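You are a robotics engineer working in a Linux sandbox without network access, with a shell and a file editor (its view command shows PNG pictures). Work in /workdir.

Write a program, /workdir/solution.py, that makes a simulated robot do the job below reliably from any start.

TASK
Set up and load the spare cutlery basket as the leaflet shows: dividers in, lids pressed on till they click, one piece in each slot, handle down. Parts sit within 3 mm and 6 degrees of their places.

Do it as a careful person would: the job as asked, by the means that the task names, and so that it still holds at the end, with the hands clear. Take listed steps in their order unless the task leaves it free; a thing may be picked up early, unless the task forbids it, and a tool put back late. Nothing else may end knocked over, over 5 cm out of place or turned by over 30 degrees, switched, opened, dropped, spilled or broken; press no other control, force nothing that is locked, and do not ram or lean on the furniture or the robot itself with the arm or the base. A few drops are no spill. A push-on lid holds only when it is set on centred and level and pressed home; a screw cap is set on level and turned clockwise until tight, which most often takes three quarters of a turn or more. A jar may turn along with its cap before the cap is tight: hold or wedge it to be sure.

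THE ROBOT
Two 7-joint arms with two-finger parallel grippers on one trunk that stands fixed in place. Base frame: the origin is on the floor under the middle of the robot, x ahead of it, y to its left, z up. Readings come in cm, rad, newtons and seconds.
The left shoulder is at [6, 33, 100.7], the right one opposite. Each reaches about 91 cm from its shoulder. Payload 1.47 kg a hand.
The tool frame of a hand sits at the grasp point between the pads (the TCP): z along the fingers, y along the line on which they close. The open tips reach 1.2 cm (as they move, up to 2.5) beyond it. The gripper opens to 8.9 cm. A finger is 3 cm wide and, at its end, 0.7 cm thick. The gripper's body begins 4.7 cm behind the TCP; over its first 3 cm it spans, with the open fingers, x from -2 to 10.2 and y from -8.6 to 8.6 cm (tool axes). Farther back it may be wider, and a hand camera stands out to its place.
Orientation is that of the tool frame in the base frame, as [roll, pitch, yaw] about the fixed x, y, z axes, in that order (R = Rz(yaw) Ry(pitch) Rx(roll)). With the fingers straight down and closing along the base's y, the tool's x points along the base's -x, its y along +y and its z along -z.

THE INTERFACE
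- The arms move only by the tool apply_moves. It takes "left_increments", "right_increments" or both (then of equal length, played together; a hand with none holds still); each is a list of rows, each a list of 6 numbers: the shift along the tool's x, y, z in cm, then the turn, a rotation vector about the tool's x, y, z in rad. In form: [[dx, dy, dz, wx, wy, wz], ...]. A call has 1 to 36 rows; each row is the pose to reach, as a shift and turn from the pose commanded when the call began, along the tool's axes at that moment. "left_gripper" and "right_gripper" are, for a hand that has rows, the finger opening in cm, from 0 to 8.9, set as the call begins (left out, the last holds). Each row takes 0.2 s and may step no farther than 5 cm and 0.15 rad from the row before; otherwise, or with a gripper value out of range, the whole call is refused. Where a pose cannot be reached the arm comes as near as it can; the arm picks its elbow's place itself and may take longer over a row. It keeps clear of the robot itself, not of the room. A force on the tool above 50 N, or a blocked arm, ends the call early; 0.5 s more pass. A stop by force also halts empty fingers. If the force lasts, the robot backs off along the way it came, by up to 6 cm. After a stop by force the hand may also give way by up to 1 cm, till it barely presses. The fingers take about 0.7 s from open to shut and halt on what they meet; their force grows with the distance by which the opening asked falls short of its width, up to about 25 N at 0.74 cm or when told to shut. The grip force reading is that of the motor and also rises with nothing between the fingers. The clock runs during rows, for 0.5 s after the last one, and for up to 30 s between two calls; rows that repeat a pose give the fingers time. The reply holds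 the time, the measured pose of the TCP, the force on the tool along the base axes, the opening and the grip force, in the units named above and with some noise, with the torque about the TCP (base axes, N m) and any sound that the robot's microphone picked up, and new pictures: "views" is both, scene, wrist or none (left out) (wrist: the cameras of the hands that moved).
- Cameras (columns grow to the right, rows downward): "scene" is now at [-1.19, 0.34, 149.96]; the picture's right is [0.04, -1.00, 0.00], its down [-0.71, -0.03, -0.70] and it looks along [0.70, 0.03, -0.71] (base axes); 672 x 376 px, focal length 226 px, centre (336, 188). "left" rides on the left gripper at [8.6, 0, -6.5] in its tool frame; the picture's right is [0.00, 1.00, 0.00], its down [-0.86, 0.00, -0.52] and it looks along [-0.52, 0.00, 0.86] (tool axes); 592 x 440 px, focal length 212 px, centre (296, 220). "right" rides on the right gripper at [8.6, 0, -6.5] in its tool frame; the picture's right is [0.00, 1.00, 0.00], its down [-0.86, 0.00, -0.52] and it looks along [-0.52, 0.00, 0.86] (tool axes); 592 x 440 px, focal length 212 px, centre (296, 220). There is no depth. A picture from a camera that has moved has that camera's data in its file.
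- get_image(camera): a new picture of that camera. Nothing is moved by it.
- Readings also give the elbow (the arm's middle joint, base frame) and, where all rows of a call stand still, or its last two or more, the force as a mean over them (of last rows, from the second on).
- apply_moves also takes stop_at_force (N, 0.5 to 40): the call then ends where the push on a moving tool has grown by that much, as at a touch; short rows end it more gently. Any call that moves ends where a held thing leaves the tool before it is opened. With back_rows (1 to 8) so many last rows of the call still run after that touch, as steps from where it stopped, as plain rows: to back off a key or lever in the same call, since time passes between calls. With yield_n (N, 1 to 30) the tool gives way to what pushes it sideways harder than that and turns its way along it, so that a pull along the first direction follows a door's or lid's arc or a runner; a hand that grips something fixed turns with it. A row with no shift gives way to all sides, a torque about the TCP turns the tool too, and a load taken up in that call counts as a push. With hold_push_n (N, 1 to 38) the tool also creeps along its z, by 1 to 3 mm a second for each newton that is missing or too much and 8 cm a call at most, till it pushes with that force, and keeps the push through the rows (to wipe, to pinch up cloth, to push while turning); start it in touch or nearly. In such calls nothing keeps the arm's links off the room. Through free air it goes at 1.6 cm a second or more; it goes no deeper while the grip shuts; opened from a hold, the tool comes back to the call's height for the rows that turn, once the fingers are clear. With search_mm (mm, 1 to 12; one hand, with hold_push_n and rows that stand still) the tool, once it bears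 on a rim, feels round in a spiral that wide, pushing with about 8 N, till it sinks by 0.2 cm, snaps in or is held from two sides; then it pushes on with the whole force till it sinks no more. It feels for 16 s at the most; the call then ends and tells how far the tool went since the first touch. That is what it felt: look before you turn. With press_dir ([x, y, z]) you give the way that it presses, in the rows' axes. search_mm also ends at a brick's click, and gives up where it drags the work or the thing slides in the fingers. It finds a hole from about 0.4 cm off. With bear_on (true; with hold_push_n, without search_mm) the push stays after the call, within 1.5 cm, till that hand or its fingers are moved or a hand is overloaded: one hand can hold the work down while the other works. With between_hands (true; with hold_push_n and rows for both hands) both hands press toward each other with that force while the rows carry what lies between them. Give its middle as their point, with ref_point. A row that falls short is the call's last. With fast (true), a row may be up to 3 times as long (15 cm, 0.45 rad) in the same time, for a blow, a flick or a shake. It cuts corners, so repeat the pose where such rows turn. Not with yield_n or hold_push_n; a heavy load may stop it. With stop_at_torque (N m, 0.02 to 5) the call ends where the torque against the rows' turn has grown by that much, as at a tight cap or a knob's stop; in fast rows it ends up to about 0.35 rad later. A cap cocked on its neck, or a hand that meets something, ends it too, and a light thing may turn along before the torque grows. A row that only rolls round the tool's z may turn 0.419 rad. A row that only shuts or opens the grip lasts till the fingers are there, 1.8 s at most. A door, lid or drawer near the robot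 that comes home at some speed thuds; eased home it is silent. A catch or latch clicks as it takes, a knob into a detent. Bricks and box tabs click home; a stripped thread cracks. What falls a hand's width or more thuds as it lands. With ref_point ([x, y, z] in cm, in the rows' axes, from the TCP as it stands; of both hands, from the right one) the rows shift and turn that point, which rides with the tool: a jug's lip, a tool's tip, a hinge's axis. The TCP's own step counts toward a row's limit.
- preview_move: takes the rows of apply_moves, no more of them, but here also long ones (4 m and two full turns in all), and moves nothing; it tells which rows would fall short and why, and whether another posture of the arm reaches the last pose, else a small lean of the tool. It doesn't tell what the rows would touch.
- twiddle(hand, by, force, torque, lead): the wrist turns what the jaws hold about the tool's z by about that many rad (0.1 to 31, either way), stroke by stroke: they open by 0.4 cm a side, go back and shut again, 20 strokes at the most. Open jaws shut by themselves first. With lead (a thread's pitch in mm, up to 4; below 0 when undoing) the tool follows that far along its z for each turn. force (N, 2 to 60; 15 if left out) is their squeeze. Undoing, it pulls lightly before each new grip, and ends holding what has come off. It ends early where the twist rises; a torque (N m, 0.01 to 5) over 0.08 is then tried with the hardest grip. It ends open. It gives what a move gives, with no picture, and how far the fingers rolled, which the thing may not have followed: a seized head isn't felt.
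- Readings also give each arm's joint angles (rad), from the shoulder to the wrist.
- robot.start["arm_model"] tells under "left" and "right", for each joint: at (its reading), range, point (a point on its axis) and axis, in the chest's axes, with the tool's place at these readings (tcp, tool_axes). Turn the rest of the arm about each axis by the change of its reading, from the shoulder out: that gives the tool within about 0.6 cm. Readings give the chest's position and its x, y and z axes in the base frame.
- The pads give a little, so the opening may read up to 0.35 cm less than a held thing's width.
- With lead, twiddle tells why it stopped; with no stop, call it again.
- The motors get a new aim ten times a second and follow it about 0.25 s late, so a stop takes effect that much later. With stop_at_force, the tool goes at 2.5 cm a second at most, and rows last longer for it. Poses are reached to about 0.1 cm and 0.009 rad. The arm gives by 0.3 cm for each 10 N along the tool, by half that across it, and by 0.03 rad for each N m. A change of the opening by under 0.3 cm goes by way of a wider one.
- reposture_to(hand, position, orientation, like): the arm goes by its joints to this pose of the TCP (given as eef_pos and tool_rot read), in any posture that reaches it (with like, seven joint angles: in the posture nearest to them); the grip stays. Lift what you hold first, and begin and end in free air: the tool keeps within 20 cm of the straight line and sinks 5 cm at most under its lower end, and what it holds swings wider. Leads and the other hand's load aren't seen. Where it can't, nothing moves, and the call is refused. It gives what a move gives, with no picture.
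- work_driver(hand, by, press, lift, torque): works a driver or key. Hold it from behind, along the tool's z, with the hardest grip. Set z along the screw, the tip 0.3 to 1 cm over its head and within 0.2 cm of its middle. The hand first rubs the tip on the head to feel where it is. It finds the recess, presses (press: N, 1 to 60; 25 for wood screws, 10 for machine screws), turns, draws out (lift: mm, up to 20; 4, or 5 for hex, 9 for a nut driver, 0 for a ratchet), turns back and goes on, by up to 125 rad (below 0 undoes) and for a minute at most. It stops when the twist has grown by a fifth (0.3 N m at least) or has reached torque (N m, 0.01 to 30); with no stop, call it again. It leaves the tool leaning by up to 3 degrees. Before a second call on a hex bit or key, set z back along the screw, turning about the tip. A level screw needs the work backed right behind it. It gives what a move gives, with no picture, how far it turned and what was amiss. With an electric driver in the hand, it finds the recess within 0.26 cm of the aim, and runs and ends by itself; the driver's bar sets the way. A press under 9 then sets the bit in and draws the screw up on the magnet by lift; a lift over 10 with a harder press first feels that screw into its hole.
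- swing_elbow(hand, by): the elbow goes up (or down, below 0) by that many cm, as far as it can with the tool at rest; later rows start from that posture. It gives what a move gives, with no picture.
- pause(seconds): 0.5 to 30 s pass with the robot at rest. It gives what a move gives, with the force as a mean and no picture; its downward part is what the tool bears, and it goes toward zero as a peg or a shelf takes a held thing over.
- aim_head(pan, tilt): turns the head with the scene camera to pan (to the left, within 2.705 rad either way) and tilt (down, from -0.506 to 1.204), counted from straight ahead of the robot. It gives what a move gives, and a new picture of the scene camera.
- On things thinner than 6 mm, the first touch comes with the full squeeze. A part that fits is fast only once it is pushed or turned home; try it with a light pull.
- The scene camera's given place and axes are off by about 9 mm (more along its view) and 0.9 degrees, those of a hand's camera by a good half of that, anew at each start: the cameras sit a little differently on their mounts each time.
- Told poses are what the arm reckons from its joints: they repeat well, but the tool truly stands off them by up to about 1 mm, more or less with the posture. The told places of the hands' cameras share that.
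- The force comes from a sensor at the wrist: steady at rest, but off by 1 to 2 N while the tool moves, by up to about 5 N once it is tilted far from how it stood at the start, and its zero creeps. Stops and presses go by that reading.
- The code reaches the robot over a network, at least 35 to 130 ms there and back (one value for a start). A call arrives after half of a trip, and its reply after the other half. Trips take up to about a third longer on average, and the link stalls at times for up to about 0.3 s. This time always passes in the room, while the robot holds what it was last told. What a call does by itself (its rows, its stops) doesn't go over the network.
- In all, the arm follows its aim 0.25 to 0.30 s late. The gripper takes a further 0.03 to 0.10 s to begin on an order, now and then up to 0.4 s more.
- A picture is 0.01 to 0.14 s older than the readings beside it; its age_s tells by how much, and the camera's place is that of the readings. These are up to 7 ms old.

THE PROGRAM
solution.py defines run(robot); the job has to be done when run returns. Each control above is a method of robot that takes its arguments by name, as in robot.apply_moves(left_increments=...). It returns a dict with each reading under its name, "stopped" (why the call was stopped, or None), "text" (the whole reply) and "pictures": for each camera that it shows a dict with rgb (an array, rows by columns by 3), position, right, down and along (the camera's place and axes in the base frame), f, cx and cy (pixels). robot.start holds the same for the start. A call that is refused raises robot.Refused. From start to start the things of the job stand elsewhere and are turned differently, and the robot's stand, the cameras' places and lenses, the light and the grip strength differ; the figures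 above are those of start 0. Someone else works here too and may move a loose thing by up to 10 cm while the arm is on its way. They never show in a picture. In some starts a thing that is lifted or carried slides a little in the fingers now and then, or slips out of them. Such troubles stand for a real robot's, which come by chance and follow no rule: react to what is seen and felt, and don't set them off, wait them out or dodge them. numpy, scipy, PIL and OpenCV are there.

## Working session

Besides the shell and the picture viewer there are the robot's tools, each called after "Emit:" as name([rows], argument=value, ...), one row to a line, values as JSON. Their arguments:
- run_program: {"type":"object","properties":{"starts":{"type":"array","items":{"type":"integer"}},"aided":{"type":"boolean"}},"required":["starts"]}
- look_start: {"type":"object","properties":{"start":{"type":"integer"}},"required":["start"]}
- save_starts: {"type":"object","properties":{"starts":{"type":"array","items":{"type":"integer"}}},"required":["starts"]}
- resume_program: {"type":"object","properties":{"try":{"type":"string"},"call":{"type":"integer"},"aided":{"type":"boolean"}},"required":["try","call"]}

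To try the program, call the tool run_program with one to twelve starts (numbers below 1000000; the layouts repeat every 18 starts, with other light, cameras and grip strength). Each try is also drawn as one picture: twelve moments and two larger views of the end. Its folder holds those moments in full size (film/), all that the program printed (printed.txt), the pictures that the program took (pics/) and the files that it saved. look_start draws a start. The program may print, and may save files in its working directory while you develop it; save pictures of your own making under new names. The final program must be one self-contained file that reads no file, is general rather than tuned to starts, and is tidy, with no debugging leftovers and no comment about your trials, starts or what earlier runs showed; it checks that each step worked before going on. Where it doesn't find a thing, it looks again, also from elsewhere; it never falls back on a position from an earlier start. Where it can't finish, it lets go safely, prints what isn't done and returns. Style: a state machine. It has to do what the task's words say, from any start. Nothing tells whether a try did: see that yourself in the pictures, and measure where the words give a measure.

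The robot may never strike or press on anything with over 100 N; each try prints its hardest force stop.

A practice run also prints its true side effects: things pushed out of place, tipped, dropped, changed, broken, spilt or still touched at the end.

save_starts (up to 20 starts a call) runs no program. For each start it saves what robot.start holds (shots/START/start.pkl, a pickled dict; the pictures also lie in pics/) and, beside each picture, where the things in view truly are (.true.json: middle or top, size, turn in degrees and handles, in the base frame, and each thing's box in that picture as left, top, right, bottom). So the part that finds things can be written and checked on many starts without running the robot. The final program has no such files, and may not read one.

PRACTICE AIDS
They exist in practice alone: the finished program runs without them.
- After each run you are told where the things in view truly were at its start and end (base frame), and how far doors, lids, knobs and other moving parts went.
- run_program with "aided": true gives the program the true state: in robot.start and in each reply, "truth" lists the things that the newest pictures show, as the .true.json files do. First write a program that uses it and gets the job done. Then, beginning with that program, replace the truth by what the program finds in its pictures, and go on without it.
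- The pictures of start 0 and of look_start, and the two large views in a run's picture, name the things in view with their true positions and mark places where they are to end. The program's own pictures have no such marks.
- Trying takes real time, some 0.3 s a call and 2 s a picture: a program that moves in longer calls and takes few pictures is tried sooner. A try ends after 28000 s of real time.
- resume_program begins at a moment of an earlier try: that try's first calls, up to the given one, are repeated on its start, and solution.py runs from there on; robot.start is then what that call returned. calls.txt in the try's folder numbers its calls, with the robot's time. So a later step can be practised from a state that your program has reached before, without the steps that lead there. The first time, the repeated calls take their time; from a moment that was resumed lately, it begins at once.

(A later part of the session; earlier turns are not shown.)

```bash
cd /workdir && cat dev/hooks.py dev/lib.py dev/ed.py dev/build.py dev/sum.py dev/restore.py dev/fake.py dev/vm.py
```

```text
# ================================================================ development hooks
import copyreg, glob, pickle, time, traceback, os
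_LOG = open('log.txt', 'w', buffering=1)
import builtins
def print(*a, **k):
    builtins.print(*a, file=_LOG, **k)
    if a and not str(a[0]).startswith((' ', '==', 'real')): builtins.print(DEV['calls'], DEV['state'], *[str(x)[:110] for x in a], **k)
np.set_printoptions(suppress=True, linewidth=220, precision=2)
DEV = dict(calls=0, state='', shots=0, truth=[], job=None)
_KINDS = {'basket': BASKET, 'divider': DIVIDER, 'lid': LID, **{p.name: p for p in PIECES}}
def _show(p): return np.round(np.r_[p[:3, 3], Rotation.from_matrix(p[:3, :3]).as_euler('xyz', degrees=True)], 2)
def _pack(o):
    if isinstance(o, (Basket, Divider, Lid, Piece)): return ('K', o.name)
    if isinstance(o, Part): return ('P', o.kind.name, o.pose)
    if isinstance(o, Step): return ('S', o.label)
    if isinstance(o, Box): return ('B', o.pose, o.half)
    if isinstance(o, Arm): return ('A', o.side)
    if isinstance(o, Plan): return ('N', [_pack(x) for x in o])
    if isinstance(o, Trouble): return ('T', type(o).__name__, str(o))
    if isinstance(o, list): return ('L', [_pack(x) for x in o])
    return ('V', o)
def _unpack(o, job):
    t = o[0]
    if t == 'K': return _KINDS[o[1]]
    if t == 'P':
        for p in job.bench.loose:
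            if p.kind.name == o[1] and np.array_equal(p.pose, o[2]): return p
        return Part(_KINDS[o[1]], o[2])
    if t == 'S': return next(s for s in STEPS if s.label == o[1])
    if t == 'B': return Box(o[1], o[2])
    if t == 'A': return job.arms[o[1] == 'right']
    if t == 'N': return Plan(*[_unpack(x, job) for x in o[1]])
    if t == 'T': return globals()[o[1]](o[2])
    if t == 'L': return [_unpack(x, job) for x in o[1]]
    return o[1]
def _save(job, state):
    link = job.arms[0].link
    d = dict(state=state, calls=DEV['calls'], time=link.readings['time'], model=link.readings['arm_model'],
             pose=link.readings['left_eef_pos'], readings={k: v for k, v in link.readings.items() if k not in ('pictures', 'truth')},
             job={k: _pack(v) for k, v in vars(job).items() if k not in ('arms', 'bench')},
             bench={k: _pack(v) for k, v in vars(job.bench).items()},
             arms=[{k: _pack(v) for k, v in vars(a).items() if k not in ('link', 'linkage')} for a in job.arms])
    pickle.dump(d, open(f"state_{DEV['calls']:04d}_{state}.pkl", 'wb'))
_call = Link.call
def _logged_call(self, control, **a):
    DEV['calls'] += 1
    r = _call(self, control, **a)
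    if 'truth' in r and control == 'get_image': DEV['truth'] = r['truth']
    if control != 'get_image':
        h = a.get('hand') or ('left' if 'left_increments' in a else 'right')
        extra = [l for l in r['text'].split('\n') if not l.startswith(('left_', 'right_', 'chest', 'head', 'time', 'right joints', 'left joints', 'stops so far'))]
        print(f"  {DEV['calls']} t{r['time']:.0f}", h[0], control[:3], len(a.get(h + '_increments', [])) or '', r[h + '_eef_pos'], 'F', r[h + '_wrist_force'],
              'w', r[h + '_gripper_width'], 'q', np.round(r[h + '_joint angles'], 1).tolist(), *[e[:260] for e in extra])
    return r
Link.call = _logged_call
_look = Arm.look
def _logged_look(self):
    picture = self.link.call("get_image", camera=self.side)["pictures"][self.side]
    job = DEV['job']
    name = f"v{DEV['calls']:04d}_{DEV['state']}_{self.side[0]}.pkl"
    other = job.other(self)
    pickle.dump(dict(picture={k: (np.asarray(v, np.uint8) if k == 'rgb' else v) for k, v in picture.items()}, tool=self.pose, opening=self.opening, correction=self.correction, truth=DEV['truth'],
                     basket=job.bench.basket, load=_pack(self.load), other=(other.pose, other.opening, _pack(other.load)), fitted=_pack(job.bench.fitted),
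                     label=job.todo[0].label if job.todo else ''), open(name, 'wb'))
    print('  look', name)
    if job.todo and DEV['state'] not in ('search', 'calibrate', 'find_basket'):
        kind = job.todo[0].kind.name
        for t in DEV['truth']:
            if kind in t['name'] and np.linalg.norm(np.array(t['centre'])[:2] - self.pose[:2, 3]) < 13:
                print('     T', t['name'], t['centre'], t['yaw'], t['tilt'], t['foot_top_z'])
        for arm in job.arms:
            if arm.load:
                k = arm.load.kind; mid = placed(arm.pose @ arm.load.pose, (k.length / 2, 0, 0) if k in PIECES else (0, 0, 3.65 if k is DIVIDER else 1.1))
                near = [t for t in DEV['truth'] if k.name in t['name'] and np.linalg.norm(t['centre'] - mid) < 3]
                for t in near: print('     HELD', k.name, 'truth - model', np.array(t['centre']) - mid, 'truth', t['yaw'], t['tilt'], 'model', _show(arm.pose @ arm.load.pose)[3:])
    return View(picture, self.pose, self.opening, self.correction)
Arm.look = _logged_look
_refine = refine
def refine(view, pose, kind, spread, screens=(), reach=8.0, pivot=np.eye(4)):
    fit = _refine(view, pose, kind, spread, screens, reach, pivot)
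    if DEV['state'] != 'search':
        d = step_between(pose @ pivot, fit.pose @ pivot)
        mid = placed(fit.pose, ((kind.length / 2 if kind in PIECES else 0), 0, 0))
        print('     fit', getattr(kind, 'name', type(kind).__name__), 'share %.2f' % fit.share, 'moved', d[:3], np.degrees(d[3:]), 'at', mid, _show(fit.pose)[3:])
    return fit
_match = match_piece
def match_piece(views, pose, piece, pivot, *a, **k):
    out = _match(views, pose, piece, pivot, *a, **k); d = step_between(pose @ pivot, out @ pivot)
    print('     match moved', d[:3], np.degrees(d[3:])); return out
_twist = twist_of
def twist_of(*a):
    t = _twist(*a); print('     twist %.1f' % t); return t
_calibrate = calibrate
def calibrate(views, basket):
    c, fit = _calibrate(views, basket)
    print('     calibration', _show(c), 'basket', _show(fit.pose), 'share %.2f' % fit.share, len(views))
    return c, fit
def _wrap(name):
    method = getattr(Job, name)
    def wrapped(self):
        DEV['state'] = name; _save(self, name)
        print(f"== {name} {self.todo[0].label if self.todo else ''} (call {DEV['calls']}, cpu {time.process_time():.0f}, real {time.time() - DEV['t0']:.0f})")
        if STOP and STOP(self, name): return State.DONE
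        out = method(self)
        if name == 'search':
            for p in self.bench.loose: print('     loose', p.kind.name, _show(p.pose))
        if name == 'choose' and out is State.PICK:
            print('     plan', self.plan.arm.side, _show(self.plan.part.pose), self.plan[2:])
        return out
    setattr(Job, name, wrapped)
for _s in State:
    if _s is not State.DONE: _wrap(_s.name.lower())
def run(robot):
    DEV['t0'] = time.time()
    state = State.FIND_BASKET
    if 'arm_model' not in robot.start:
        for f in sorted(glob.glob('/workdir/runs/*/state_*.pkl'), reverse=True):
            d = pickle.load(open(f, 'rb'))
            if abs(d['time'] - robot.start['time']) < 0.25 and np.allclose(d['pose'], robot.start['left_eef_pos'], atol=0.06) and d['state'] != 'recover': break
        else: raise SystemExit('no state')
        print('resuming', f)
        robot.start['arm_model'] = d['model']; DEV['calls'] = d['calls']
        job = Job(robot)
        for k, v in d['bench'].items(): setattr(job.bench, k, _unpack(v, job))
        for k, v in d['job'].items(): setattr(job, k, _unpack(v, job))
        for a, s in zip(job.arms, d['arms']):
            for k, v in s.items(): setattr(a, k, _unpack(v, job))
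        state = State[d['state'].upper()]
    else:
        job = Job(robot)
    DEV['job'] = job
    job.run(state)
    print('real', time.time() - DEV['t0'], 'cpu', time.process_time())
import sys,glob,pickle,os,json,time
sys.path.insert(0,'/workdir/dev')
for f in sorted(glob.glob('/workdir/src/*.py')): exec(compile(open(f).read(),f,'exec'))
from PIL import Image, ImageDraw
np.set_printoptions(suppress=True,linewidth=200,precision=3)
def stack(ims,out,c=1):
    w=max(i.width for i in ims);h=max(i.height for i in ims)
    W=Image.new('RGB',(w*c,h*((len(ims)+c-1)//c)))
    for k,i in enumerate(ims): W.paste(i,((k%c)*w,(k//c)*h))
    W.save(out)
def load(f): return pickle.load(open(glob.glob(f)[0],'rb'))
def tool_of(r,h): return pose_of(r[h+'_eef_pos'],Rotation.from_euler('xyz',r[h+'_tool_rot']).as_matrix())
def old_view(f,corr=np.eye(4)):
    d=load(f); h=d['cam']; return View(d,pose_of(*d[h+'_pose']),d[h+'_w'],corr)
def new_view(f,corr=None):
    d=load(f); v=View(d['picture'],d['tool'],d['opening'],d['correction'] if corr is None else corr); v.d=d; return v
def show(p): return np.round(np.r_[p[:3,3],Rotation.from_matrix(p[:3,:3]).as_euler('xyz',degrees=True)],2)
def draw(view,items,scale=1,crop=None,label='',screens=()):
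    im=Image.fromarray(view.rgb.astype(np.uint8)).resize((592*scale,440*scale),Image.BICUBIC); dr=ImageDraw.Draw(im)
    for pose,shape in items:
        e=shape.edges(placed(inverse(pose),view.camera[:3,3])); uv=(view.project(placed(pose,e.points))+.5)*scale
        for u,v in uv: dr.rectangle([u-.5,v-.5,u+.5,v+.5],fill=(255,0,255))
        P,px,n,_=match_edges(view,view.camera,pose,shape,screens,1.3)
        for u,v in (px+.5)*scale: dr.rectangle([u-.5,v-.5,u+.5,v+.5],fill=(0,255,0))
    if crop: im=im.crop(tuple(int(c*scale) for c in crop))
    ImageDraw.Draw(im).text((3,3),label,fill=(255,255,0)); return im
def linkages(i=6):
    s=load(f'/workdir/shots/{i}/start.pkl'); ch=pose_of(s['chest position'],np.transpose(s['chest axes']))
    return {h:Linkage(s['arm_model'][h],ch) for h in ('left','right')}
def sub(path, old, new, count=1):
    s=open(path).read()
    assert s.count(old)>=1, (path, old)
    assert count!=1 or s.count(old)==1, (path, old, s.count(old))
    open(path,'w').write(s.replace(old,new))
def between(path, start, end, new):
    s=open(path).read()
    i=s.index(start); j=s.index(end,i) if end else len(s)
    open(path,'w').write(s[:i]+new+s[j:])
A,B,C,D,E,F,H=['/workdir/'+x for x in ('src/a_head.py','src/b_model.py','src/c_vision.py','src/d_arm.py','src/e_bench.py','src/f_job.py','dev/hooks.py')]
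import sys,glob
text=''.join(open(f).read() for f in sorted(glob.glob('/workdir/src/*.py')))
if len(sys.argv)>1:
    text+=open('/workdir/dev/hooks.py').read()+'\nSTOP = '+(sys.argv[2] if len(sys.argv)>2 else 'None')+'\n'
open('/workdir/solution.py','w').write(text)
compile(text,'solution.py','exec'); print(text.count('\n'),'lines')
"""Troubles and retries of some runs."""
import sys,re,glob
for d in sorted(glob.glob(f'/workdir/runs/{sys.argv[1]}*')):
    L=open(max(glob.glob(d+'/printed.txt')+glob.glob(d+'/**/log.txt',recursive=True),key=lambda f:len(open(f).read()))).read().split('\n'); print('#',d[14:]); state=''; looks=0; out=[]; t=0
    usual={'insert_divider':3,'set_lid':1,'insert_piece':3,'press_lid':2}
    for l in L+['== end']:
        m=re.match(r'  (\d+) t(\d+)',l)
        if m: t=m.group(2); c=m.group(1)
        if l.startswith('=='):
            n=state.split(' ')[0]
            if looks>usual.get(n,99): print('   retries',looks-usual[n],state)
            state=l[3:]; looks=0
        elif l.startswith('  look'): looks+=1
        elif l and not l.startswith((' ','real')): print(f'   [{state.split(" (")[0]}; call {c} t{t}]',l[:200])
        elif 'thud' in l or 'left the tool' in l: print('   ',state.split(' (')[0],re.sub(r' q \[[^]]*\]','',l)[:220])
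"""A Job on the stand-in robot, restored from a saved state."""
from fake import *
_K={'basket':BASKET,'divider':DIVIDER,'lid':LID,**{p.name:p for p in PIECES}}
def unpack(o,job):
    t=o[0]
    if t=='K': return _K[o[1]]
    if t=='P':
        for p in job.bench.loose:
            if p.kind.name==o[1] and np.array_equal(p.pose,o[2]): return p
        return Part(_K[o[1]],o[2])
    if t=='S': return next(s for s in STEPS if s.label==o[1])
    if t=='B': return Box(o[1],o[2])
    if t=='A': return job.arms[o[1]=='right']
    if t=='N': return Plan(*[unpack(x,job) for x in o[1]])
    if t=='T': return G[o[1]](o[2])
    if t=='L': return [unpack(x,job) for x in o[1]]
    return o[1]
def restore(f,verbose=True,**qs):
    d=load(f); R=FakeRobot(verbose)
    if 'readings' in d: R.r.update(d['readings'])
    for h,(q,w) in qs.items(): R.setp(h,R.L[h].forward(np.array([q]))[0][0],q); R.r[h+'_gripper_width']=w
    R.start=dict(R.r); job=Job(R)
    for k,v in d['bench'].items(): setattr(job.bench,k,unpack(v,job))
    for k,v in d['job'].items(): setattr(job,k,unpack(v,job))
    for a,s in zip(job.arms,d['arms']):
        for k,v in s.items(): setattr(a,k,unpack(v,job))
    return R,job
"""Kinematic stand-in: no physics, no vision.  python3 dev/fake.py X0 Y0 seed [v]"""
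from lib import *
import lib, traceback
G=lib.__dict__
class FakeRobot:
    class Refused(Exception): pass
    def __init__(s,verbose):
        s.start=load('/workdir/shots/6/start.pkl'); s.r={k:v for k,v in s.start.items() if k!='pictures'}; s.L=linkages(); s.v=verbose; s.t=0; s.n=0; s.width=0; s.worst=0
    def setp(s,h,p,q):
        s.r[h+'_eef_pos']=p[:3,3].tolist(); s.r[h+'_tool_rot']=Rotation.from_matrix(p[:3,:3]).as_euler('xyz').tolist(); s.r[h+'_joint angles']=list(q)
    def reply(s,stopped=None,text=''): s.n+=1; return dict(s.r,text=text,stopped=stopped)
    def apply_moves(s,**a):
        for h in ('left','right'):
            if h+'_increments' in a:
                p0=tool_of(s.r,h); q=np.array([s.r[h+'_joint angles']]); rows=a[h+'_increments']; text=''
                p=p0@nudge(np.array(rows[-1])); q,st=s.L[h].solve(np.array([p]),q,ease=(0.3,)*6)
                if np.isinf(st[0]): text='out of reach'
                else: s.worst=max(s.worst,st[0])
                s.setp(h,p,q[0]); s.t+=.2*len(rows)+.7
                if h+'_gripper' in a:
                    g=a[h+'_gripper']; s.r[h+'_gripper_width']=g if g>0 else s.width
                if s.v: print('   ',h[0],'move',show(p),np.round(q[0],1),np.round(st,1))
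        return s.reply(text=text+' heard: snap')
    def reposture_to(s,hand,position,orientation,like):
        s.t+=1+np.abs(np.array(like)-s.r[hand+'_joint angles']).max()*1.6
        p=pose_of(position,Rotation.from_euler('xyz',orientation).as_matrix()); s.setp(hand,p,like)
        if s.v: print('   ',hand[0],'swing',show(p),np.round(like,1))
        return s.reply()
def scene(X0,Y0,seed):
    rng=np.random.default_rng(seed); parts=[Part(DIVIDER,shift(X0,Y0+d,MAT_Z)) for d in (5.2,0,-5.2)]
    for k,ys in zip(PIECES,((41.5,37.1,32.7),(27.9,22.8,17.7),(-18.3,-22.7,-27.1),(-31.6,-36,-40.4))): parts+=[Part(k,shift(X0+5.5,Y0+y,76.2)) for y in ys]
    for y in (39,18,-16,-37):
        for _ in range(500):
            if abs(y)>30 and rng.random()<.3: p=shift(X0+rng.uniform(0,10),Y0+np.sign(y)*rng.uniform(49,54),MAT_Z-.8)@turn('z',rng.uniform(0,180))
            else: p=shift(X0+rng.uniform(-4.5,0),Y0+y+rng.uniform(-4,5),MAT_Z)@turn('z',rng.uniform(0,180))
            if clearance(skin(boxes_at(p,LID.boxes)),[b for o in parts for b in o.boxes()+boxes_at(o.pose,o.kind.holder)])>1.0: break
        parts.append(Part(LID,p))
    return shift(X0+16.2,Y0-1.95,MAT_Z),parts
class FakeView:
    def tint_at(s,n,p): return np.full(len(p),50.)
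def simulate(X0,Y0,seed,verbose=False):
    R=FakeRobot(verbose); job=Job(R); B,parts=scene(X0,Y0,seed)
    Arm.look=lambda s: FakeView()
    G['guess_baskets']=lambda v,c: [B]
    G['calibrate']=lambda v,b: (np.eye(4),Fit(b,1))
    G['refine']=lambda views,pose,*a,**k: Fit(pose,1)
    G['match_piece']=lambda v,pose,*a,**k: pose
    G['stands_out']=lambda *a: True; G['twist_of']=lambda *a: 0.0; G['lying_pose']=lambda v,p,k: p
    def fp(view,kind,centre,size,*a,**k):
        src=job.bench.loose if job.bench.front is not None else parts
        return [p.pose for p in src if p.kind is kind and (np.abs(middle_of(p)[:2]-centre)<size).all()]
    G['find_parts']=fp
    close=Arm.__dict__.get('_close') or Arm.close; Arm._close=close
    def cl(s,l,w): R.width=w; close(s,l,w); R.width=0
    Arm.close=cl
    state=State.FIND_BASKET; log=[]; t=time.process_time()
    while state is not State.DONE:
        try:
            if verbose: print(state.name,job.todo[0].label if job.todo else '')
            was=state; state=getattr(job,state.name.lower())()
            if was is State.CHOOSE and state is State.PICK: log.append(job.plan.arm.side[0]+str(job.plan.grip)+('R' if job.plan.relay else ''))
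            if len(log)>40: raise Trouble('loop')
        except Trouble as e:
            log.append(f'!! {job.todo[0].label if job.todo else ""} {state.name}: {e}')
            if verbose: traceback.print_exc()
            break
    print((X0,Y0,seed),'t %.0f calls %d cpu %.0f worst %.1f'%(R.t,R.n,time.process_time()-t,R.worst),*log,flush=True); return job
if __name__=='__main__':
    if len(sys.argv)>3: simulate(float(sys.argv[1]),float(sys.argv[2]),int(sys.argv[3]),len(sys.argv)>4)
    else:
        from multiprocessing import Pool
        seed=int(sys.argv[1]) if len(sys.argv)>1 else 0
        def one(a): simulate(*a)
        with Pool(2) as P: P.map(one,[(x,y,seed*100+i) for i,(x,y) in enumerate(((63,-5.5),(63,4.5),(58,-.5),(53,-.5),(53,-5.5),(48,4.5),(48,-10.5),(48,-15.5),(48,-.5),(48,-5.5),(43,-5.5),(43,-.5)))],1)
from lib import *
import argparse
ap=argparse.ArgumentParser(); ap.add_argument('files',nargs='+'); ap.add_argument('-c',type=int,default=3); ap.add_argument('-s',type=float,default=1); ap.add_argument('--crop')
a=ap.parse_args(); ims=[]
for f in a.files:
    im=Image.fromarray(load(f)['picture']['rgb'])
    if a.crop: im=im.crop(tuple(map(int,a.crop.split(','))))
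    im=im.resize((int(im.width*a.s),int(im.height*a.s)),Image.BICUBIC); ImageDraw.Draw(im).text((3,3),f[5:],fill=(255,255,0)); ims.append(im)
stack(ims,'/workdir/tmp/a.png',min(a.c,len(ims)))
```

```bash
cd /workdir && ls runs/017_start42 | head -30; sed -n 700,1030p runs/017_start42/log.txt | cut -c1-220 | grep -v "^  *refine\|match_piece\|twist" | head -220
```

```text
calls.txt
film
film.png
log.txt
pics
printed.txt
solution.py
state_0000_find_basket.pkl
state_0004_calibrate.pkl
state_0022_search.pkl
state_0029_choose.pkl
state_0029_pick.pkl
state_0036_insert_divider.pkl
state_0046_choose.pkl
state_0046_pick.pkl
state_0052_insert_divider.pkl
state_0062_choose.pkl
state_0062_pick.pkl
state_0068_insert_divider.pkl
state_0078_choose.pkl
state_0078_pick.pkl
state_0087_set_lid.pkl
state_0094_press_lid.pkl
state_0100_choose.pkl
state_0100_pick.pkl
state_0108_set_lid.pkl
state_0116_press_lid.pkl
state_0122_choose.pkl
state_0122_pick.pkl
state_0131_set_lid.pkl
     fit lid share 0.87 moved [ 0.05 -0.    0.  ] [-0.   -0.   -0.07] at [59.21 -4.37 82.7 ] [-0.   -0.   -0.08]
  351 t666 l app 21 [51.51, -7.13, 99.92] F [0.2, -0.2, 0.5] w 3.57 q [0.7, 0.2, 0.3, 1.9, -1.1, 0.9, -1.6] stopped in row 17 (left hand): the force on the tool changed by as much as was asked; the commanded pose now lie
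  352 t670 l app 13 [55.44, -4.39, 99.14] F [-0.2, -0.5, -0.4] w 3.57 q [0.5, 0.2, 0.2, 1.9, -0.7, 0.7, -1.9]
  353 t674 l app 14 [55.5, -4.37, 92.74] F [0.2, -0.6, -0.5] w 3.57 q [0.5, 0.3, 0.2, 1.9, -0.9, 0.6, -1.8]
  354 t675 l app 1 [55.5, -4.37, 92.76] F [0.2, -0.3, 0.0] w 4.59 q [0.5, 0.3, 0.2, 1.9, -0.9, 0.6, -1.8]
  355 t676 l app 6 [52.06, -4.31, 99.68] F [0.0, -0.2, 0.0] w 4.59 q [0.5, 0.1, 0.3, 2.0, -0.7, 0.7, -1.9]
  look v0356_insert_piece_l.pkl
     T soup spoon [62.9, -4.4, 84.7] -90.0 0 [75.2, 94.2]
     T soup spoon [59.7, -4.5, 84.7] -90.0 0 [75.2, 94.2]
     T soup spoon [56.3, -4.4, 84.7] -89.0 0 [75.2, 94.2]
     fit Assembly share 0.87 moved [ 0.08  0.01 -0.05] [-0.02 -0.07 -0.09] at [59.25 -7.34 74.75] [-0.02 -0.07 -0.1 ]
== choose cake fork 1 (call 356, cpu 69, real 922)
     plan right [ 48.61 -28.28  76.2    0.     0.01   0.31] (0, 0, False)
== pick cake fork 1 (call 356, cpu 70, real 922)
  357 t680 l rep  [34.99, 44.22, 105.32] F [0.1, -0.3, 0.0] w 4.59 q [-0.3, -0.7, -0.1, 2.4, 0.2, 1.3, -1.2]
  358 t683 r rep  [51.3, -28.29, 87.16] F [0.5, -0.4, -0.6] w 2.79 q [-0.0, -0.1, 0.1, 2.7, -0.3, 0.1, 0.4]
  look v0359_pick_r.pkl
     T cake fork [56.1, -23.8, 76.2] -90.0 90 [75.8, 76.7]
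     T cake fork [56.1, -28.2, 76.2] -90.0 90 [75.8, 76.7]
     T cake fork [56.1, -32.6, 76.2] -90.0 90 [75.8, 76.7]
     fit cake fork share 1.00 moved [ 0.08 -0.02  0.04] [ 0.06  1.12 -1.83] at [ 50.59 -28.29  76.19] [  0.04   1.12 179.93]
     fit cake fork share 1.00 moved [-0.03 -0.04  0.04] [-0.05 -1.11 -0.39] at [ 56.19 -28.3   76.29] [-0.05 -1.11 -0.08]
     match moved [0. 0. 0.] [0. 0. 0.]
     fit cake fork share 1.00 moved [ 0.   -0.    0.01] [-0.    0.   -0.04] at [ 56.19 -28.3   76.16] [-0.    0.   -0.11]
  360 t685 r app 4 [51.26, -28.33, 81.07] F [0.4, -0.3, -0.3] w 2.79 q [0.0, 0.2, -0.1, 2.5, -1.4, -0.1, 1.3]
  361 t687 r app 9 [51.22, -28.29, 78.08] F [0.3, 0.0, -0.6] w 2.79 q [-0.1, 0.3, 0.0, 2.4, -2.0, -0.0, 1.9]
  362 t688 r app 1 [51.21, -28.28, 78.07] F [0.4, -0.2, -0.3] w 1.41 q [-0.1, 0.3, 0.0, 2.4, -2.0, -0.0, 1.9]
  363 t690 r app 6 [51.22, -28.29, 84.09] F [0.4, -0.1, -0.8] w 1.41 q [-0.1, 0.0, 0.0, 2.6, -0.8, -0.0, 0.8]
== hand_over cake fork 1 (call 363, cpu 70, real 934)
  364 t694 r app 6 [45.26, -28.27, 94.08] F [0.8, -0.5, -0.5] w 1.41 q [0.1, -0.5, 0.0, 2.8, -0.1, 0.4, 0.2]
  365 t697 r rep  [40.11, -23.9, 93.73] F [0.4, -0.3, -0.7] w 1.41 q [0.1, -0.4, -0.1, 2.5, 0.5, 1.0, -1.9]
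  366 t699 r app 6 [43.09, -23.84, 83.72] F [0.2, 0.1, -0.4] w 1.41 q [0.2, -0.0, -0.1, 2.5, 0.7, 0.8, -2.1]
  367 t701 l app 1 [34.9, 44.23, 105.29] F [0.2, -0.5, 0.1] w 3.12 q [-0.3, -0.7, -0.1, 2.4, 0.2, 1.3, -1.2]
  368 t704 l rep  [37.6, 27.04, 98.74] F [0.0, -0.2, 0.1] w 3.12 q [0.2, -0.9, 0.3, 2.8, -0.4, 0.8, -0.1]
  369 t706 l rep  [40.35, 10.02, 92.07] F [0.3, -0.4, -0.1] w 3.12 q [-0.4, -0.7, 1.0, 2.9, -0.7, -0.4, 0.3]
  370 t708 l rep  [43.12, -7.24, 85.51] F [0.2, -0.8, 0.3] w 3.12 q [0.4, 0.6, -0.1, 2.0, -1.6, -0.9, 0.6]
  look v0371_hand_over_r.pkl
     T cake fork [56.1, -23.8, 76.2] -90.0 90 [75.8, 76.7]
     T cake fork [43.0, -18.8, 81.9] 0.0 90 [81.5, 82.4]
     HELD cake fork truth - model [-0.11  0.11  0.1 ] truth 0.0 90 model [ 0.18  0.1  89.99]
  look v0372_hand_over_l.pkl
     T cake fork [43.0, -18.8, 81.9] 0.0 90 [81.5, 82.4]
     HELD cake fork truth - model [-0.11  0.11  0.1 ] truth 0.0 90 model [ 0.18  0.1  89.99]
     match moved [0. 0. 0.] [-0. -1.  0.]
     fit cake fork share 1.00 moved [-0.08 -0.05  0.06] [-0.02 -0.14 -0.07] at [ 43.17 -18.98  81.94] [ 0.16 -1.04 89.92]
     fit Head share 1.00 moved [ 0.21  0.3  -0.02] [0.01 0.31 0.07] at [ 42.86 -26.37  81.8 ] [ 0.17 -0.73 89.99]
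  373 t710 l app 2 [42.89, -8.69, 84.57] F [0.2, -0.6, 0.5] w 3.12 q [0.5, 0.7, -0.1, 2.0, -1.5, -0.9, 0.6]
  374 t712 l app 8 [42.84, -11.54, 82.53] F [0.4, -0.4, 0.5] w 3.12 q [0.5, 0.7, -0.0, 1.9, -1.5, -0.8, 0.6]
  375 t713 l app 1 [42.91, -11.55, 82.56] F [1.9, -0.5, 0.4] w 1.89 q [0.5, 0.7, -0.0, 1.9, -1.5, -0.8, 0.6]
  376 t714 r app 1 [43.07, -23.85, 83.73] F [0.2, -0.5, -0.1] w 2.79 q [0.2, -0.1, -0.1, 2.6, 0.7, 0.8, -2.1]
  377 t716 r app 4 [43.13, -24.37, 90.7] F [0.1, -0.4, -0.3] w 2.79 q [0.1, -0.2, -0.1, 2.5, 0.6, 0.9, -1.9]
== insert_piece cake fork 1 (call 377, cpu 73, real 962)
  378 t718 r rep  [34.88, -44.31, 105.35] F [0.4, -0.5, 0.0] w 2.79 q [-0.4, -0.7, -0.1, 2.4, 0.2, 1.3, -1.2]
  379 t720 l app 3 [42.88, -11.53, 87.63] F [0.4, -0.6, 0.3] w 1.89 q [0.5, 0.6, -0.0, 1.9, -1.6, -0.8, 0.8]
  381 t723 l rep  [43.42, -12.04, 93.83] F [0.2, -0.4, 0.1] w 1.89 q [1.4, 0.2, -0.8, 2.3, -1.0, -0.3, -0.3]
  382 t724 l rep  [43.97, -12.42, 100.08] F [0.1, -0.4, -0.4] w 1.89 q [1.1, 0.1, -0.1, 2.1, -1.3, 0.5, -0.7]
  383 t726 l rep  [44.55, -12.98, 106.24] F [-0.1, -0.4, -0.2] w 1.89 q [1.1, 0.2, 0.0, 1.7, -1.0, 1.2, -1.6]
  384 t728 l app 4 [44.61, -12.91, 101.22] F [0.1, -0.3, -0.1] w 1.89 q [1.1, 0.3, 0.0, 1.8, -1.0, 1.1, -1.5]
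  look v0385_insert_piece_l.pkl
     T cake fork [46.9, -11.7, 94.4] -87.0 16 [86.9, 102.0]
     HELD cake fork truth - model [ 0.01 -0.04 -0.06] truth -87.0 16 model [ 145.16  -72.81 -143.98]
     match moved [-0.15  0.    0.  ] [ 0.  1. -0.]
     fit cake fork share 0.89 moved [ 0.    0.02 -0.  ] [-0.   -0.33  0.27] at [ 46.86 -11.64  94.31] [ 144.62  -73.52 -143.41]
     fit Assembly share 0.84 moved [-0.1  -0.   -0.04] [ 0.01 -0.12  0.19] at [59.16 -7.34 74.76] [ 0.01 -0.12  0.09]
  386 t731 l app 9 [58.54, -12.63, 99.59] F [0.4, -0.5, -0.2] w 1.89 q [1.0, 0.5, -0.1, 1.5, -1.0, 0.9, -1.7]
  look v0387_insert_piece_l.pkl
     T cake fork [56.1, -23.8, 76.2] -90.0 90 [75.8, 76.7]
     T cake fork [60.9, -11.4, 92.8] -88.0 17 [85.3, 100.4]
     HELD cake fork truth - model [ 0.06 -0.04  0.11] truth -88.0 17 model [ 145.26  -73.13 -144.09]
     match moved [0. 0. 0.] [0. 0. 0.]
     fit cake fork share 0.84 moved [ 0.   -0.02 -0.  ] [-0.   -0.43 -0.28] at [ 60.89 -11.35  92.71] [ 145.31  -72.62 -144.14]
     fit lid share 0.88 moved [ 0.14 -0.02 -0.  ] [-0.    0.   -0.08] at [ 59.24 -10.39  82.7 ] [-0.  0.  0.]
  388 t735 l app 21 [58.65, -12.67, 97.56] F [-0.1, -0.5, 0.7] w 1.89 q [1.0, 0.5, -0.1, 1.5, -1.0, 0.9, -1.7] stopped in row 17 (left hand): the force on the tool changed by as much as was asked; the commanded pose now 
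  389 t739 l app 13 [61.95, -10.37, 96.68] F [-0.6, -0.2, -0.2] w 1.89 q [0.7, 0.5, 0.0, 1.5, -0.6, 0.7, -2.0]
  390 t742 l app 10 [61.99, -10.41, 92.48] F [0.0, -0.6, -0.1] w 1.89 q [0.7, 0.6, 0.0, 1.5, -0.7, 0.7, -1.9]
  391 t743 l app 1 [61.99, -10.41, 92.49] F [0.0, -0.3, 0.1] w 2.88 q [0.7, 0.6, 0.0, 1.5, -0.7, 0.7, -1.9]
  392 t745 l app 6 [58.46, -10.34, 99.37] F [0.0, -0.4, 0.1] w 2.88 q [0.8, 0.4, 0.0, 1.6, -0.6, 0.8, -2.0]
  look v0393_insert_piece_l.pkl
     T cake fork [62.8, -10.4, 82.8] -90.0 0 [75.2, 90.4]
     fit Assembly share 0.75 moved [ 0.16  0.02 -0.05] [ 0.04 -0.05 -0.24] at [59.31 -7.32 74.75] [ 0.04 -0.05 -0.16]
== choose cake fork 2 (call 393, cpu 75, real 995)
     plan right [ 48.59 -32.61  76.19   0.01   0.    -0.35] (0, 0, False)
== pick cake fork 2 (call 393, cpu 76, real 996)
  394 t748 l rep  [34.89, 44.31, 105.28] F [-0.1, -0.5, 0.2] w 2.88 q [-0.4, -0.7, -0.1, 2.4, 0.2, 1.3, -1.2]
  395 t751 r rep  [51.23, -32.67, 87.11] F [0.2, -0.1, 0.0] w 2.79 q [-0.0, -0.1, 0.0, 2.7, -0.1, 0.1, 0.1]
  look v0396_pick_r.pkl
     T cake fork [56.1, -23.8, 76.2] -90.0 90 [75.8, 76.7]
     T cake fork [56.1, -32.6, 76.2] -90.0 90 [75.8, 76.7]
     fit cake fork share 0.82 moved [ 0.14 -0.3  -0.08] [ 0.19 -0.18 -5.99] at [ 50.58 -23.82  76.12] [   0.2    -0.17 -179.98]
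     fit cake fork share 1.00 moved [-0.04 -0.03  0.01] [ 0.06  1.34 -1.62] at [ 50.59 -32.71  76.15] [   0.04    1.34 -180.  ]
     fit cake fork share 1.00 moved [-0.01 -0.08  0.01] [-0.05 -1.32  0.32] at [ 56.18 -32.72  76.27] [-0.06 -1.32 -0.03]
     match moved [0. 0. 0.] [-0.  0. -0.]
     fit cake fork share 1.00 moved [ 0.   -0.    0.01] [-0.    0.   -0.05] at [ 56.19 -32.72  76.11] [-0.    0.   -0.04]
  397 t752 r app 4 [51.26, -32.63, 81.05] F [0.4, -0.3, -0.4] w 2.79 q [0.0, 0.1, -0.1, 2.7, -0.1, -0.2, 0.1]
  398 t755 r app 9 [51.2, -32.72, 78.01] F [0.2, -0.2, -0.6] w 2.79 q [0.1, 0.2, -0.1, 2.7, -0.1, -0.3, 0.1]
  399 t756 r app 1 [51.2, -32.72, 78.02] F [-0.1, -0.2, -0.3] w 1.41 q [0.1, 0.2, -0.1, 2.7, -0.1, -0.3, 0.1]
  400 t758 r app 5 [51.29, -32.99, 84.02] F [0.0, -1.5, -0.1] w 1.41 q [-0.0, 0.0, -0.0, 2.7, -0.0, -0.0, 0.0]
== hand_over cake fork 2 (call 400, cpu 77, real 1007)
  401 t762 r app 5 [50.35, -23.47, 82.39] F [1.0, 0.1, 0.5] w 0.0 q [0.0, 0.1, 0.2, 2.7, 0.2, -0.1, -0.1] heard: pop, thud stopped in row 1 (right hand): the held thing left the tool; the commanded pose is now the measur
cake fork 2: the part slipped out of the fingers
== recover cake fork 2 (call 401, cpu 78, real 1013)
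  402 t764 r app 1 [50.28, -23.26, 82.3] F [0.0, -0.2, -0.7] w 1.2 q [0.1, 0.1, 0.2, 2.7, 0.2, -0.1, -0.1]
  403 t766 r app 8 [50.3, -23.25, 94.7] F [0.4, -0.5, -0.6] w 1.2 q [0.0, -0.3, 0.2, 2.6, 0.2, 0.4, -0.1]
== find_basket cake fork 2 (call 403, cpu 78, real 1016)
  404 t767 r app 1 [50.29, -23.25, 94.68] F [0.4, -0.3, -0.6] w 0.0 q [0.0, -0.3, 0.2, 2.6, 0.2, 0.4, -0.1]
  405 t769 r rep  [41.3, -7.33, 104.9] F [0.2, -0.2, -0.5] w 0.0 q [0.6, -0.4, 0.2, 2.4, -0.4, 0.8, 1.0]
  look v0406_find_basket_r.pkl
     fit Assembly share 0.86 moved [0.42 0.03 0.04] [ 0.1  -0.26  1.75] at [59.51 -1.57 74.84] [ 0.09 -0.26 -2.25]
     fit Assembly share 0.36 moved [-0.    1.8  -0.43] [-0.96  0.06 -5.33] at [ 54.44 -45.49  74.37] [ -0.96   0.02 178.67]
     fit Assembly share 0.64 moved [-0.07 -0.27  0.19] [-0.17 -0.31 -1.82] at [59.27 -7.62 74.99] [-0.17 -0.32 -1.97]
== inspect cake fork 2 (call 406, cpu 80, real 1022)
  407 t774 r rep  [39.79, -3.78, 91.06] F [0.6, -0.5, -0.5] w 0.0 q [0.8, -0.2, 0.1, 2.6, -1.5, 0.7, 2.2]
  look v0408_inspect_r.pkl
     fit Assembly share 0.82 moved [-0.18  0.05  0.01] [ 0.01 -0.06  0.23] at [59.3  -1.52 74.81] [ 0.01 -0.06 -2.02]
== search cake fork 2 (call 408, cpu 81, real 1027)
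  409 t780 r rep  [35.07, -43.37, 96.82] F [0.1, -0.5, -0.6] w 0.0 q [-0.6, -0.7, -0.1, 2.8, 0.6, 1.0, -1.5]
  look v0410_search_r.pkl
  411 t784 r rep  [34.4, -8.03, 96.79] F [0.2, -0.2, -0.3] w 0.0 q [0.6, -0.6, 0.2, 2.7, -0.4, 0.7, 1.2]
  look v0412_search_r.pkl
  413 t786 l app 1 [34.89, 44.36, 105.2] F [0.0, -0.4, 0.1] w 0.0 q [-0.4, -0.7, -0.1, 2.4, 0.2, 1.3, -1.2]
  414 t789 r rep  [34.97, -44.27, 105.31] F [0.1, -0.3, -0.6] w 0.0 q [-0.4, -0.7, -0.1, 2.4, 0.2, 1.3, -1.2]
  415 t793 l rep  [34.57, 24.93, 96.79] F [0.1, -0.2, 0.1] w 0.0 q [0.9, -1.2, -0.5, 3.0, -0.9, 1.0, 1.0]
  look v0416_search_l.pkl
     loose cake fork [ 50.35 -14.39  76.19   0.01  -0.01 177.98]
     loose cake fork [ 48.62 -23.81  76.2    0.     0.    -0.09]
     loose coffee spoon [ 48.52 -37.11  76.2    0.01  -0.    -0.25]
     loose coffee spoon [ 48.53 -41.58  76.2    0.    -0.     0.07]
     loose coffee spoon [ 48.51 -46.01  76.2   -0.01  -0.    -0.02]
== choose cake fork 2 (call 416, cpu 83, real 1045)
     plan right [ 50.35 -14.39  76.19   0.01  -0.01 177.98] (0, 1, False)
== pick cake fork 2 (call 416, cpu 83, real 1046)
  417 t795 r app 1 [34.97, -44.27, 105.31] F [0.3, -0.1, -0.6] w 2.79 q [-0.4, -0.7, -0.1, 2.4, 0.2, 1.3, -1.2]
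  418 t798 l rep  [34.94, 44.19, 105.33] F [0.3, -0.1, 0.2] w 0.0 q [-0.4, -0.7, -0.1, 2.4, 0.2, 1.3, -1.2]
  419 t801 r rep  [46.41, -14.23, 86.66] F [-0.1, 0.0, -0.4] w 2.79 q [0.4, 0.1, 0.1, 2.3, -0.0, 0.8, 0.5]
  look v0420_pick_r.pkl
     T cake fork [48.4, -14.5, 75.2] -91.0 90 [74.8, 75.7]
     fit cake fork share 1.00 moved [-0.    0.02 -0.06] [-0.09 -0.19  0.  ] at [ 50.58 -23.91  76.15] [ -0.09  -0.19 179.63]
     fit cake fork share 0.86 moved [-0.04  0.01 -0.37] [-0.21  1.21  0.21] at [ 43.32 -14.43  75.77] [ -0.21   1.21 178.79]
     fit cake fork share 0.86 moved [-0.55  0.24 -0.39] [-0.25  1.2   0.8 ] at [ 43.3  -14.43  75.74] [ -0.24   1.2  178.78]
     match moved [-0.6  0.  -0.6] [0. 0. 0.]
     fit cake fork share 0.89 moved [ 0.08 -0.01 -0.01] [ 0.   -0.   -0.16] at [ 48.39 -14.57  75.11] [ 0.   -0.   -1.37]
== choose cake fork 2 (call 420, cpu 84, real 1053)
     plan left [ 40.79 -14.39  75.11   0.     0.    -1.37] (0, 0, False)
== pick cake fork 2 (call 420, cpu 84, real 1053)
  421 t803 l app 1 [34.96, 44.28, 105.3] F [0.3, -0.2, 0.1] w 2.79 q [-0.4, -0.7, -0.1, 2.4, 0.2, 1.3, -1.2]
  422 t806 r rep  [34.86, -44.31, 105.27] F [-0.1, -0.1, -0.4] w 2.79 q [-0.4, -0.7, -0.1, 2.4, 0.2, 1.3, -1.2]
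  423 t807 l app 3 [34.92, 44.22, 110.32] F [0.3, -0.2, -0.1] w 2.79 q [-0.3, -0.7, -0.1, 2.3, 0.1, 1.4, -1.2]
  424 t811 l rep  [43.46, -14.53, 96.7] F [0.3, -0.3, 0.1] w 2.79 q [1.1, 0.3, -0.1, 1.8, -0.5, 0.9, 1.3]
  425 t812 l app 6 [43.41, -14.46, 86.63] F [0.1, -0.2, 0.3] w 2.79 q [1.1, 0.4, -0.1, 1.9, -0.6, 0.6, 1.4]
  look v0426_pick_l.pkl
     T cake fork [48.4, -14.5, 75.2] -91.0 90 [74.8, 75.7]
     fit cake fork share 1.00 moved [ 0.09 -0.08 -0.05] [0.04 0.12 0.37] at [ 50.34 -23.74  76.14] [   0.04    0.12 -179.98]
     fit cake fork share 0.92 moved [ 0.    0.04 -0.74] [-0.    1.91  0.06] at [ 42.6  -14.31  75.37] [ -0.     1.91 179.15]
     fit cake fork share 0.95 moved [-0.21  0.15  0.21] [ 0.   -0.66  0.5 ] at [ 48.19 -14.39  75.36] [-0.   -0.66 -0.87]
     match moved [0. 0. 0.] [0. 0. 0.]
     fit cake fork share 0.95 moved [-0.  0.  0.] [ 0.   -0.    0.01] at [ 48.19 -14.39  75.28] [ 0.   -0.   -0.86]
  427 t814 l app 3 [43.26, -14.32, 80.8] F [0.0, -0.3, 0.1] w 2.79 q [1.1, 0.5, -0.2, 1.9, -0.7, 0.5, 1.6]
  428 t816 l app 9 [43.25, -14.32, 77.85] F [0.3, -0.3, 0.1] w 2.79 q [1.1, 0.6, -0.2, 1.9, -0.7, 0.5, 1.6]
  429 t818 l app 1 [43.23, -14.3, 77.85] F [0.7, 0.0, 0.6] w 1.41 q [1.1, 0.6, -0.2, 1.9, -0.7, 0.5, 1.6]
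  430 t819 l app 6 [43.21, -14.31, 83.89] F [0.1, -0.4, -0.2] w 1.41 q [1.1, 0.5, -0.1, 1.9, -0.6, 0.6, 1.5]
== hand_over cake fork 2 (call 430, cpu 84, real 1067)
  431 t822 l app 4 [43.18, -14.35, 93.88] F [0.1, -0.5, -0.2] w 1.41 q [1.1, 0.3, -0.1, 1.9, -0.5, 0.8, 1.4]
  432 t826 l rep  [43.07, -11.18, 84.37] F [0.4, -0.4, 0.0] w 1.41 q [0.6, 0.4, 0.3, 2.1, 0.6, 0.4, -1.3]
  433 t827 r app 1 [34.91, -44.29, 105.31] F [0.0, 0.0, -0.5] w 3.09 q [-0.4, -0.7, -0.1, 2.4, 0.2, 1.3, -1.2]
  434 t830 r rep  [43.08, -27.81, 85.49] F [0.6, -0.3, -0.4] w 3.09 q [-0.4, 0.1, 0.1, 2.4, 1.0, 1.2, -2.6]
  look v0435_hand_over_l.pkl
     T cake fork [43.0, -16.1, 80.7] 180.0 102 [78.6, 82.7]
     HELD cake fork truth - model [-0.09  0.03 -1.12] truth 180.0 102 model [  0.18  -0.02 -89.8 ]
  look v0436_hand_over_r.pkl
     T cake fork [43.0, -16.1, 80.7] 180.0 102 [78.6, 82.7]
     HELD cake fork truth - model [-0.09  0.03 -1.12] truth 180.0 102 model [  0.18  -0.02 -89.8 ]
     match moved [ 0.3  0.  -0.4] [ 0. 13. -0.]
     fit cake fork share 1.00 moved [-0.07 -0.14  0.1 ] [-0.02 -0.1  -0.39] at [ 42.91 -16.01  80.62] [  0.07  12.88 -90.16]
     fit Head share 1.00 moved [0.11 0.23 0.03] [ 0.01 -1.31 -0.  ] at [43.16 -8.73 82.24] [  0.09  11.57 -90.16]
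  437 t832 l app 4 [43.01, -10.51, 84.35] F [0.3, -0.4, 0.0] w 1.41 q [0.3, 0.4, 0.5, 2.2, 1.1, 0.4, -1.8]
  look v0438_hand_over_l.pkl
     T cake fork [43.0, -16.1, 81.8] 180.0 90 [81.2, 82.3]
     HELD cake fork truth - model [-0.07  0.06  0.03] truth 180.0 90 model [ -0.09  -0.23 -90.23]
  look v0439_hand_over_r.pkl
     T cake fork [43.0, -16.1, 81.8] 180.0 90 [81.3, 82.3]
     HELD cake fork truth - model [-0.07  0.06  0.03] truth 180.0 90 model [ -0.09  -0.23 -90.23]
     match moved [-0.15 -0.    0.  ] [ 0.  2. -0.]
     fit cake fork share 1.00 moved [ 0.05 -0.21  0.04] [-0.02 -0.11 -0.19] at [ 42.85 -16.    81.66] [ -0.12   1.66 -90.42]
     fit Head share 0.91 moved [0.11 0.23 0.03] [ 0.01 -1.45  0.03] at [43.14 -8.55 81.83] [ -0.1    0.21 -90.39]
  440 t834 r app 3 [42.99, -26.2, 84.29] F [0.2, -0.3, -0.1] w 3.09 q [-0.4, 0.2, 0.1, 2.4, 1.0, 1.2, -2.6]
  441 t836 r app 8 [43.08, -23.33, 82.35] F [0.2, -0.3, -0.3] w 3.09 q [-0.4, 0.2, 0.2, 2.5, 1.1, 1.1, -2.6]
  442 t837 r app 1 [43.07, -23.34, 82.35] F [-0.1, -0.7, -0.3] w 1.89 q [-0.4, 0.2, 0.2, 2.5, 1.1, 1.1, -2.6]
  443 t838 l app 1 [43.04, -10.51, 84.36] F [0.3, -0.5, 0.3] w 2.79 q [0.3, 0.4, 0.5, 2.2, 1.1, 0.4, -1.8]
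  444 t839 l app 4 [43.02, -9.8, 91.08] F [0.3, -0.5, 0.2] w 2.79 q [0.3, 0.2, 0.4, 2.2, 1.0, 0.5, -1.6]
== insert_piece cake fork 2 (call 444, cpu 86, real 1091)
  445 t841 l rep  [34.88, 44.27, 105.28] F [0.3, -0.5, 0.3] w 2.79 q [-0.4, -0.7, -0.1, 2.4, 0.2, 1.3, -1.2]
  446 t843 r app 4 [43.07, -23.32, 92.4] F [0.2, -0.3, -0.4] w 1.89 q [-0.4, -0.1, 0.2, 2.4, 1.0, 1.3, -2.4]
  447 t846 r rep  [44.36, -6.6, 106.26] F [0.3, -0.3, -0.8] w 1.89 q [0.3, -0.5, 0.3, 2.6, -0.7, 0.4, -1.8]
  448 t848 r app 4 [44.43, -6.62, 101.24] F [0.3, -0.1, -1.1] w 1.89 q [0.2, -0.5, 0.5, 2.6, -0.9, 0.2, -1.6]
  look v0449_insert_piece_r.pkl
     T cake fork [46.8, -5.5, 94.6] -90.0 17 [87.0, 102.1]
     HELD cake fork truth - model [ 0.06 -0.03  0.13] truth -90.0 17 model [ 145.26  -73.   -146.19]
     match moved [0. 0. 0.] [ 0. -1.  0.]
     fit cake fork share 0.89 moved [-0.   -0.   -0.01] [-0.   -0.37  0.37] at [46.89 -5.51 94.5 ] [ 148.6   -72.06 -149.7 ]
     fit Assembly share 0.81 moved [ 0.03 -0.04  0.02] [-0.07 -0.12 -0.14] at [59.34 -1.57 74.82] [-0.07 -0.12 -2.17]
  450 t850 r app 7 [55.39, -6.68, 99.6] F [0.1, 0.0, -0.9] w 1.89 q [-0.1, -0.1, 0.5, 2.3, -1.2, 0.2, -1.5]
  look v0451_insert_piece_r.pkl
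     T cake fork [62.5, -4.6, 82.8] -92.0 3 [75.2, 90.5]
     T cake fork [57.6, -5.5, 92.9] -90.0 17 [85.3, 100.4]
     HELD cake fork truth - model [-0.13 -0.01  0.07] truth -90.0 17 model [ 145.6   -72.54 -146.4 ]
     match moved [0.15 0.   0.  ] [-0.  1. -0.]
     fit cake fork share 0.88 moved [-0.    0.03 -0.01] [-0.   -0.42  0.25] at [57.64 -5.51 92.96] [ 145.2   -73.15 -145.98]
     fit lid share 0.91 moved [0.09 0.   0.  ] [-0.  -0.  -0.2] at [59.25 -4.58 82.7 ] [-0.   -0.   -2.37]
  452 t854 r app 22 [55.39, -6.68, 97.54] F [0.1, -0.3, -0.1] w 1.89 q [-0.1, -0.0, 0.5, 2.3, -1.4, 0.2, -1.3] stopped in row 15 (right hand): the force on the tool changed by as much as was asked; the commanded pose now
  453 t858 r app 14 [58.6, -4.6, 96.75] F [-0.5, -1.7, -0.5] w 1.89 q [-0.0, 0.2, 0.6, 2.0, -0.8, 0.6, -2.0]
  454 t861 r app 10 [58.51, -4.6, 92.47] F [0.2, -1.2, -0.9] w 1.89 q [0.0, 0.3, 0.5, 2.1, -1.0, 0.5, -1.8]
  455 t862 r app 1 [58.65, -4.53, 92.46] F [0.3, 0.0, -0.6] w 2.88 q [0.0, 0.3, 0.5, 2.1, -1.0, 0.5, -1.8]
  456 t864 r app 5 [55.3, -4.5, 99.43] F [0.0, -0.1, -0.7] w 2.88 q [-0.0, 0.0, 0.6, 2.1, -0.7, 0.6, -2.0]
  look v0457_insert_piece_r.pkl
     T cake fork [62.5, -4.6, 82.8] -92.0 3 [75.2, 90.5]
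     T cake fork [59.2, -4.6, 82.8] -92.0 0 [75.2, 90.4]
     fit Assembly share 0.76 moved [0.05 0.01 0.02] [-0.12 -0.06 -0.04] at [59.38 -1.57 74.82] [-0.12 -0.06 -2.21]
== choose cake fork 3 (call 457, cpu 88, real 1123)
     plan right [ 48.62 -23.81  76.2    0.     0.    -0.09] (0, 0, False)
== pick cake fork 3 (call 457, cpu 88, real 1123)
```

```bash
cd /workdir && sed -n 398,404p runs/017_start42/calls.txt | cut -c1-900; grep "^  40[01] " runs/017_start42/log.txt; ls runs/017_start42/film | head -20; ls runs/017_start42/pics | head
```

```text
398 755.9 s apply_moves
399 758.3 s apply_moves
400 761.9 s apply_moves
401 763.7 s apply_moves
402 765.9 s apply_moves
403 767.1 s apply_moves
404 769.4 s reposture_to
  400 t758 r app 5 [51.29, -32.99, 84.02] F [0.0, -1.5, -0.1] w 1.41 q [-0.0, 0.0, -0.0, 2.7, -0.0, -0.0, 0.0]
  401 t762 r app 5 [50.35, -23.47, 82.39] F [1.0, 0.1, 0.5] w 0.0 q [0.0, 0.1, 0.2, 2.7, 0.2, -0.1, -0.1] heard: pop, thud stopped in row 1 (right hand): the held thing left the tool; the commanded pose is now the measured one
00_0s.png
01_50s.png
02_102s.png
03_147s.png
04_208s.png
05_289s.png
06_365s.png
07_515s.png
08_712s.png
09_881s.png
10_1031s.png
11_1152s.png
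000_left.json
000_left.png
000_right.json
000_right.png
000_scene.json
000_scene.png
005_right.json
005_right.png
007_right.json
007_right.png
```

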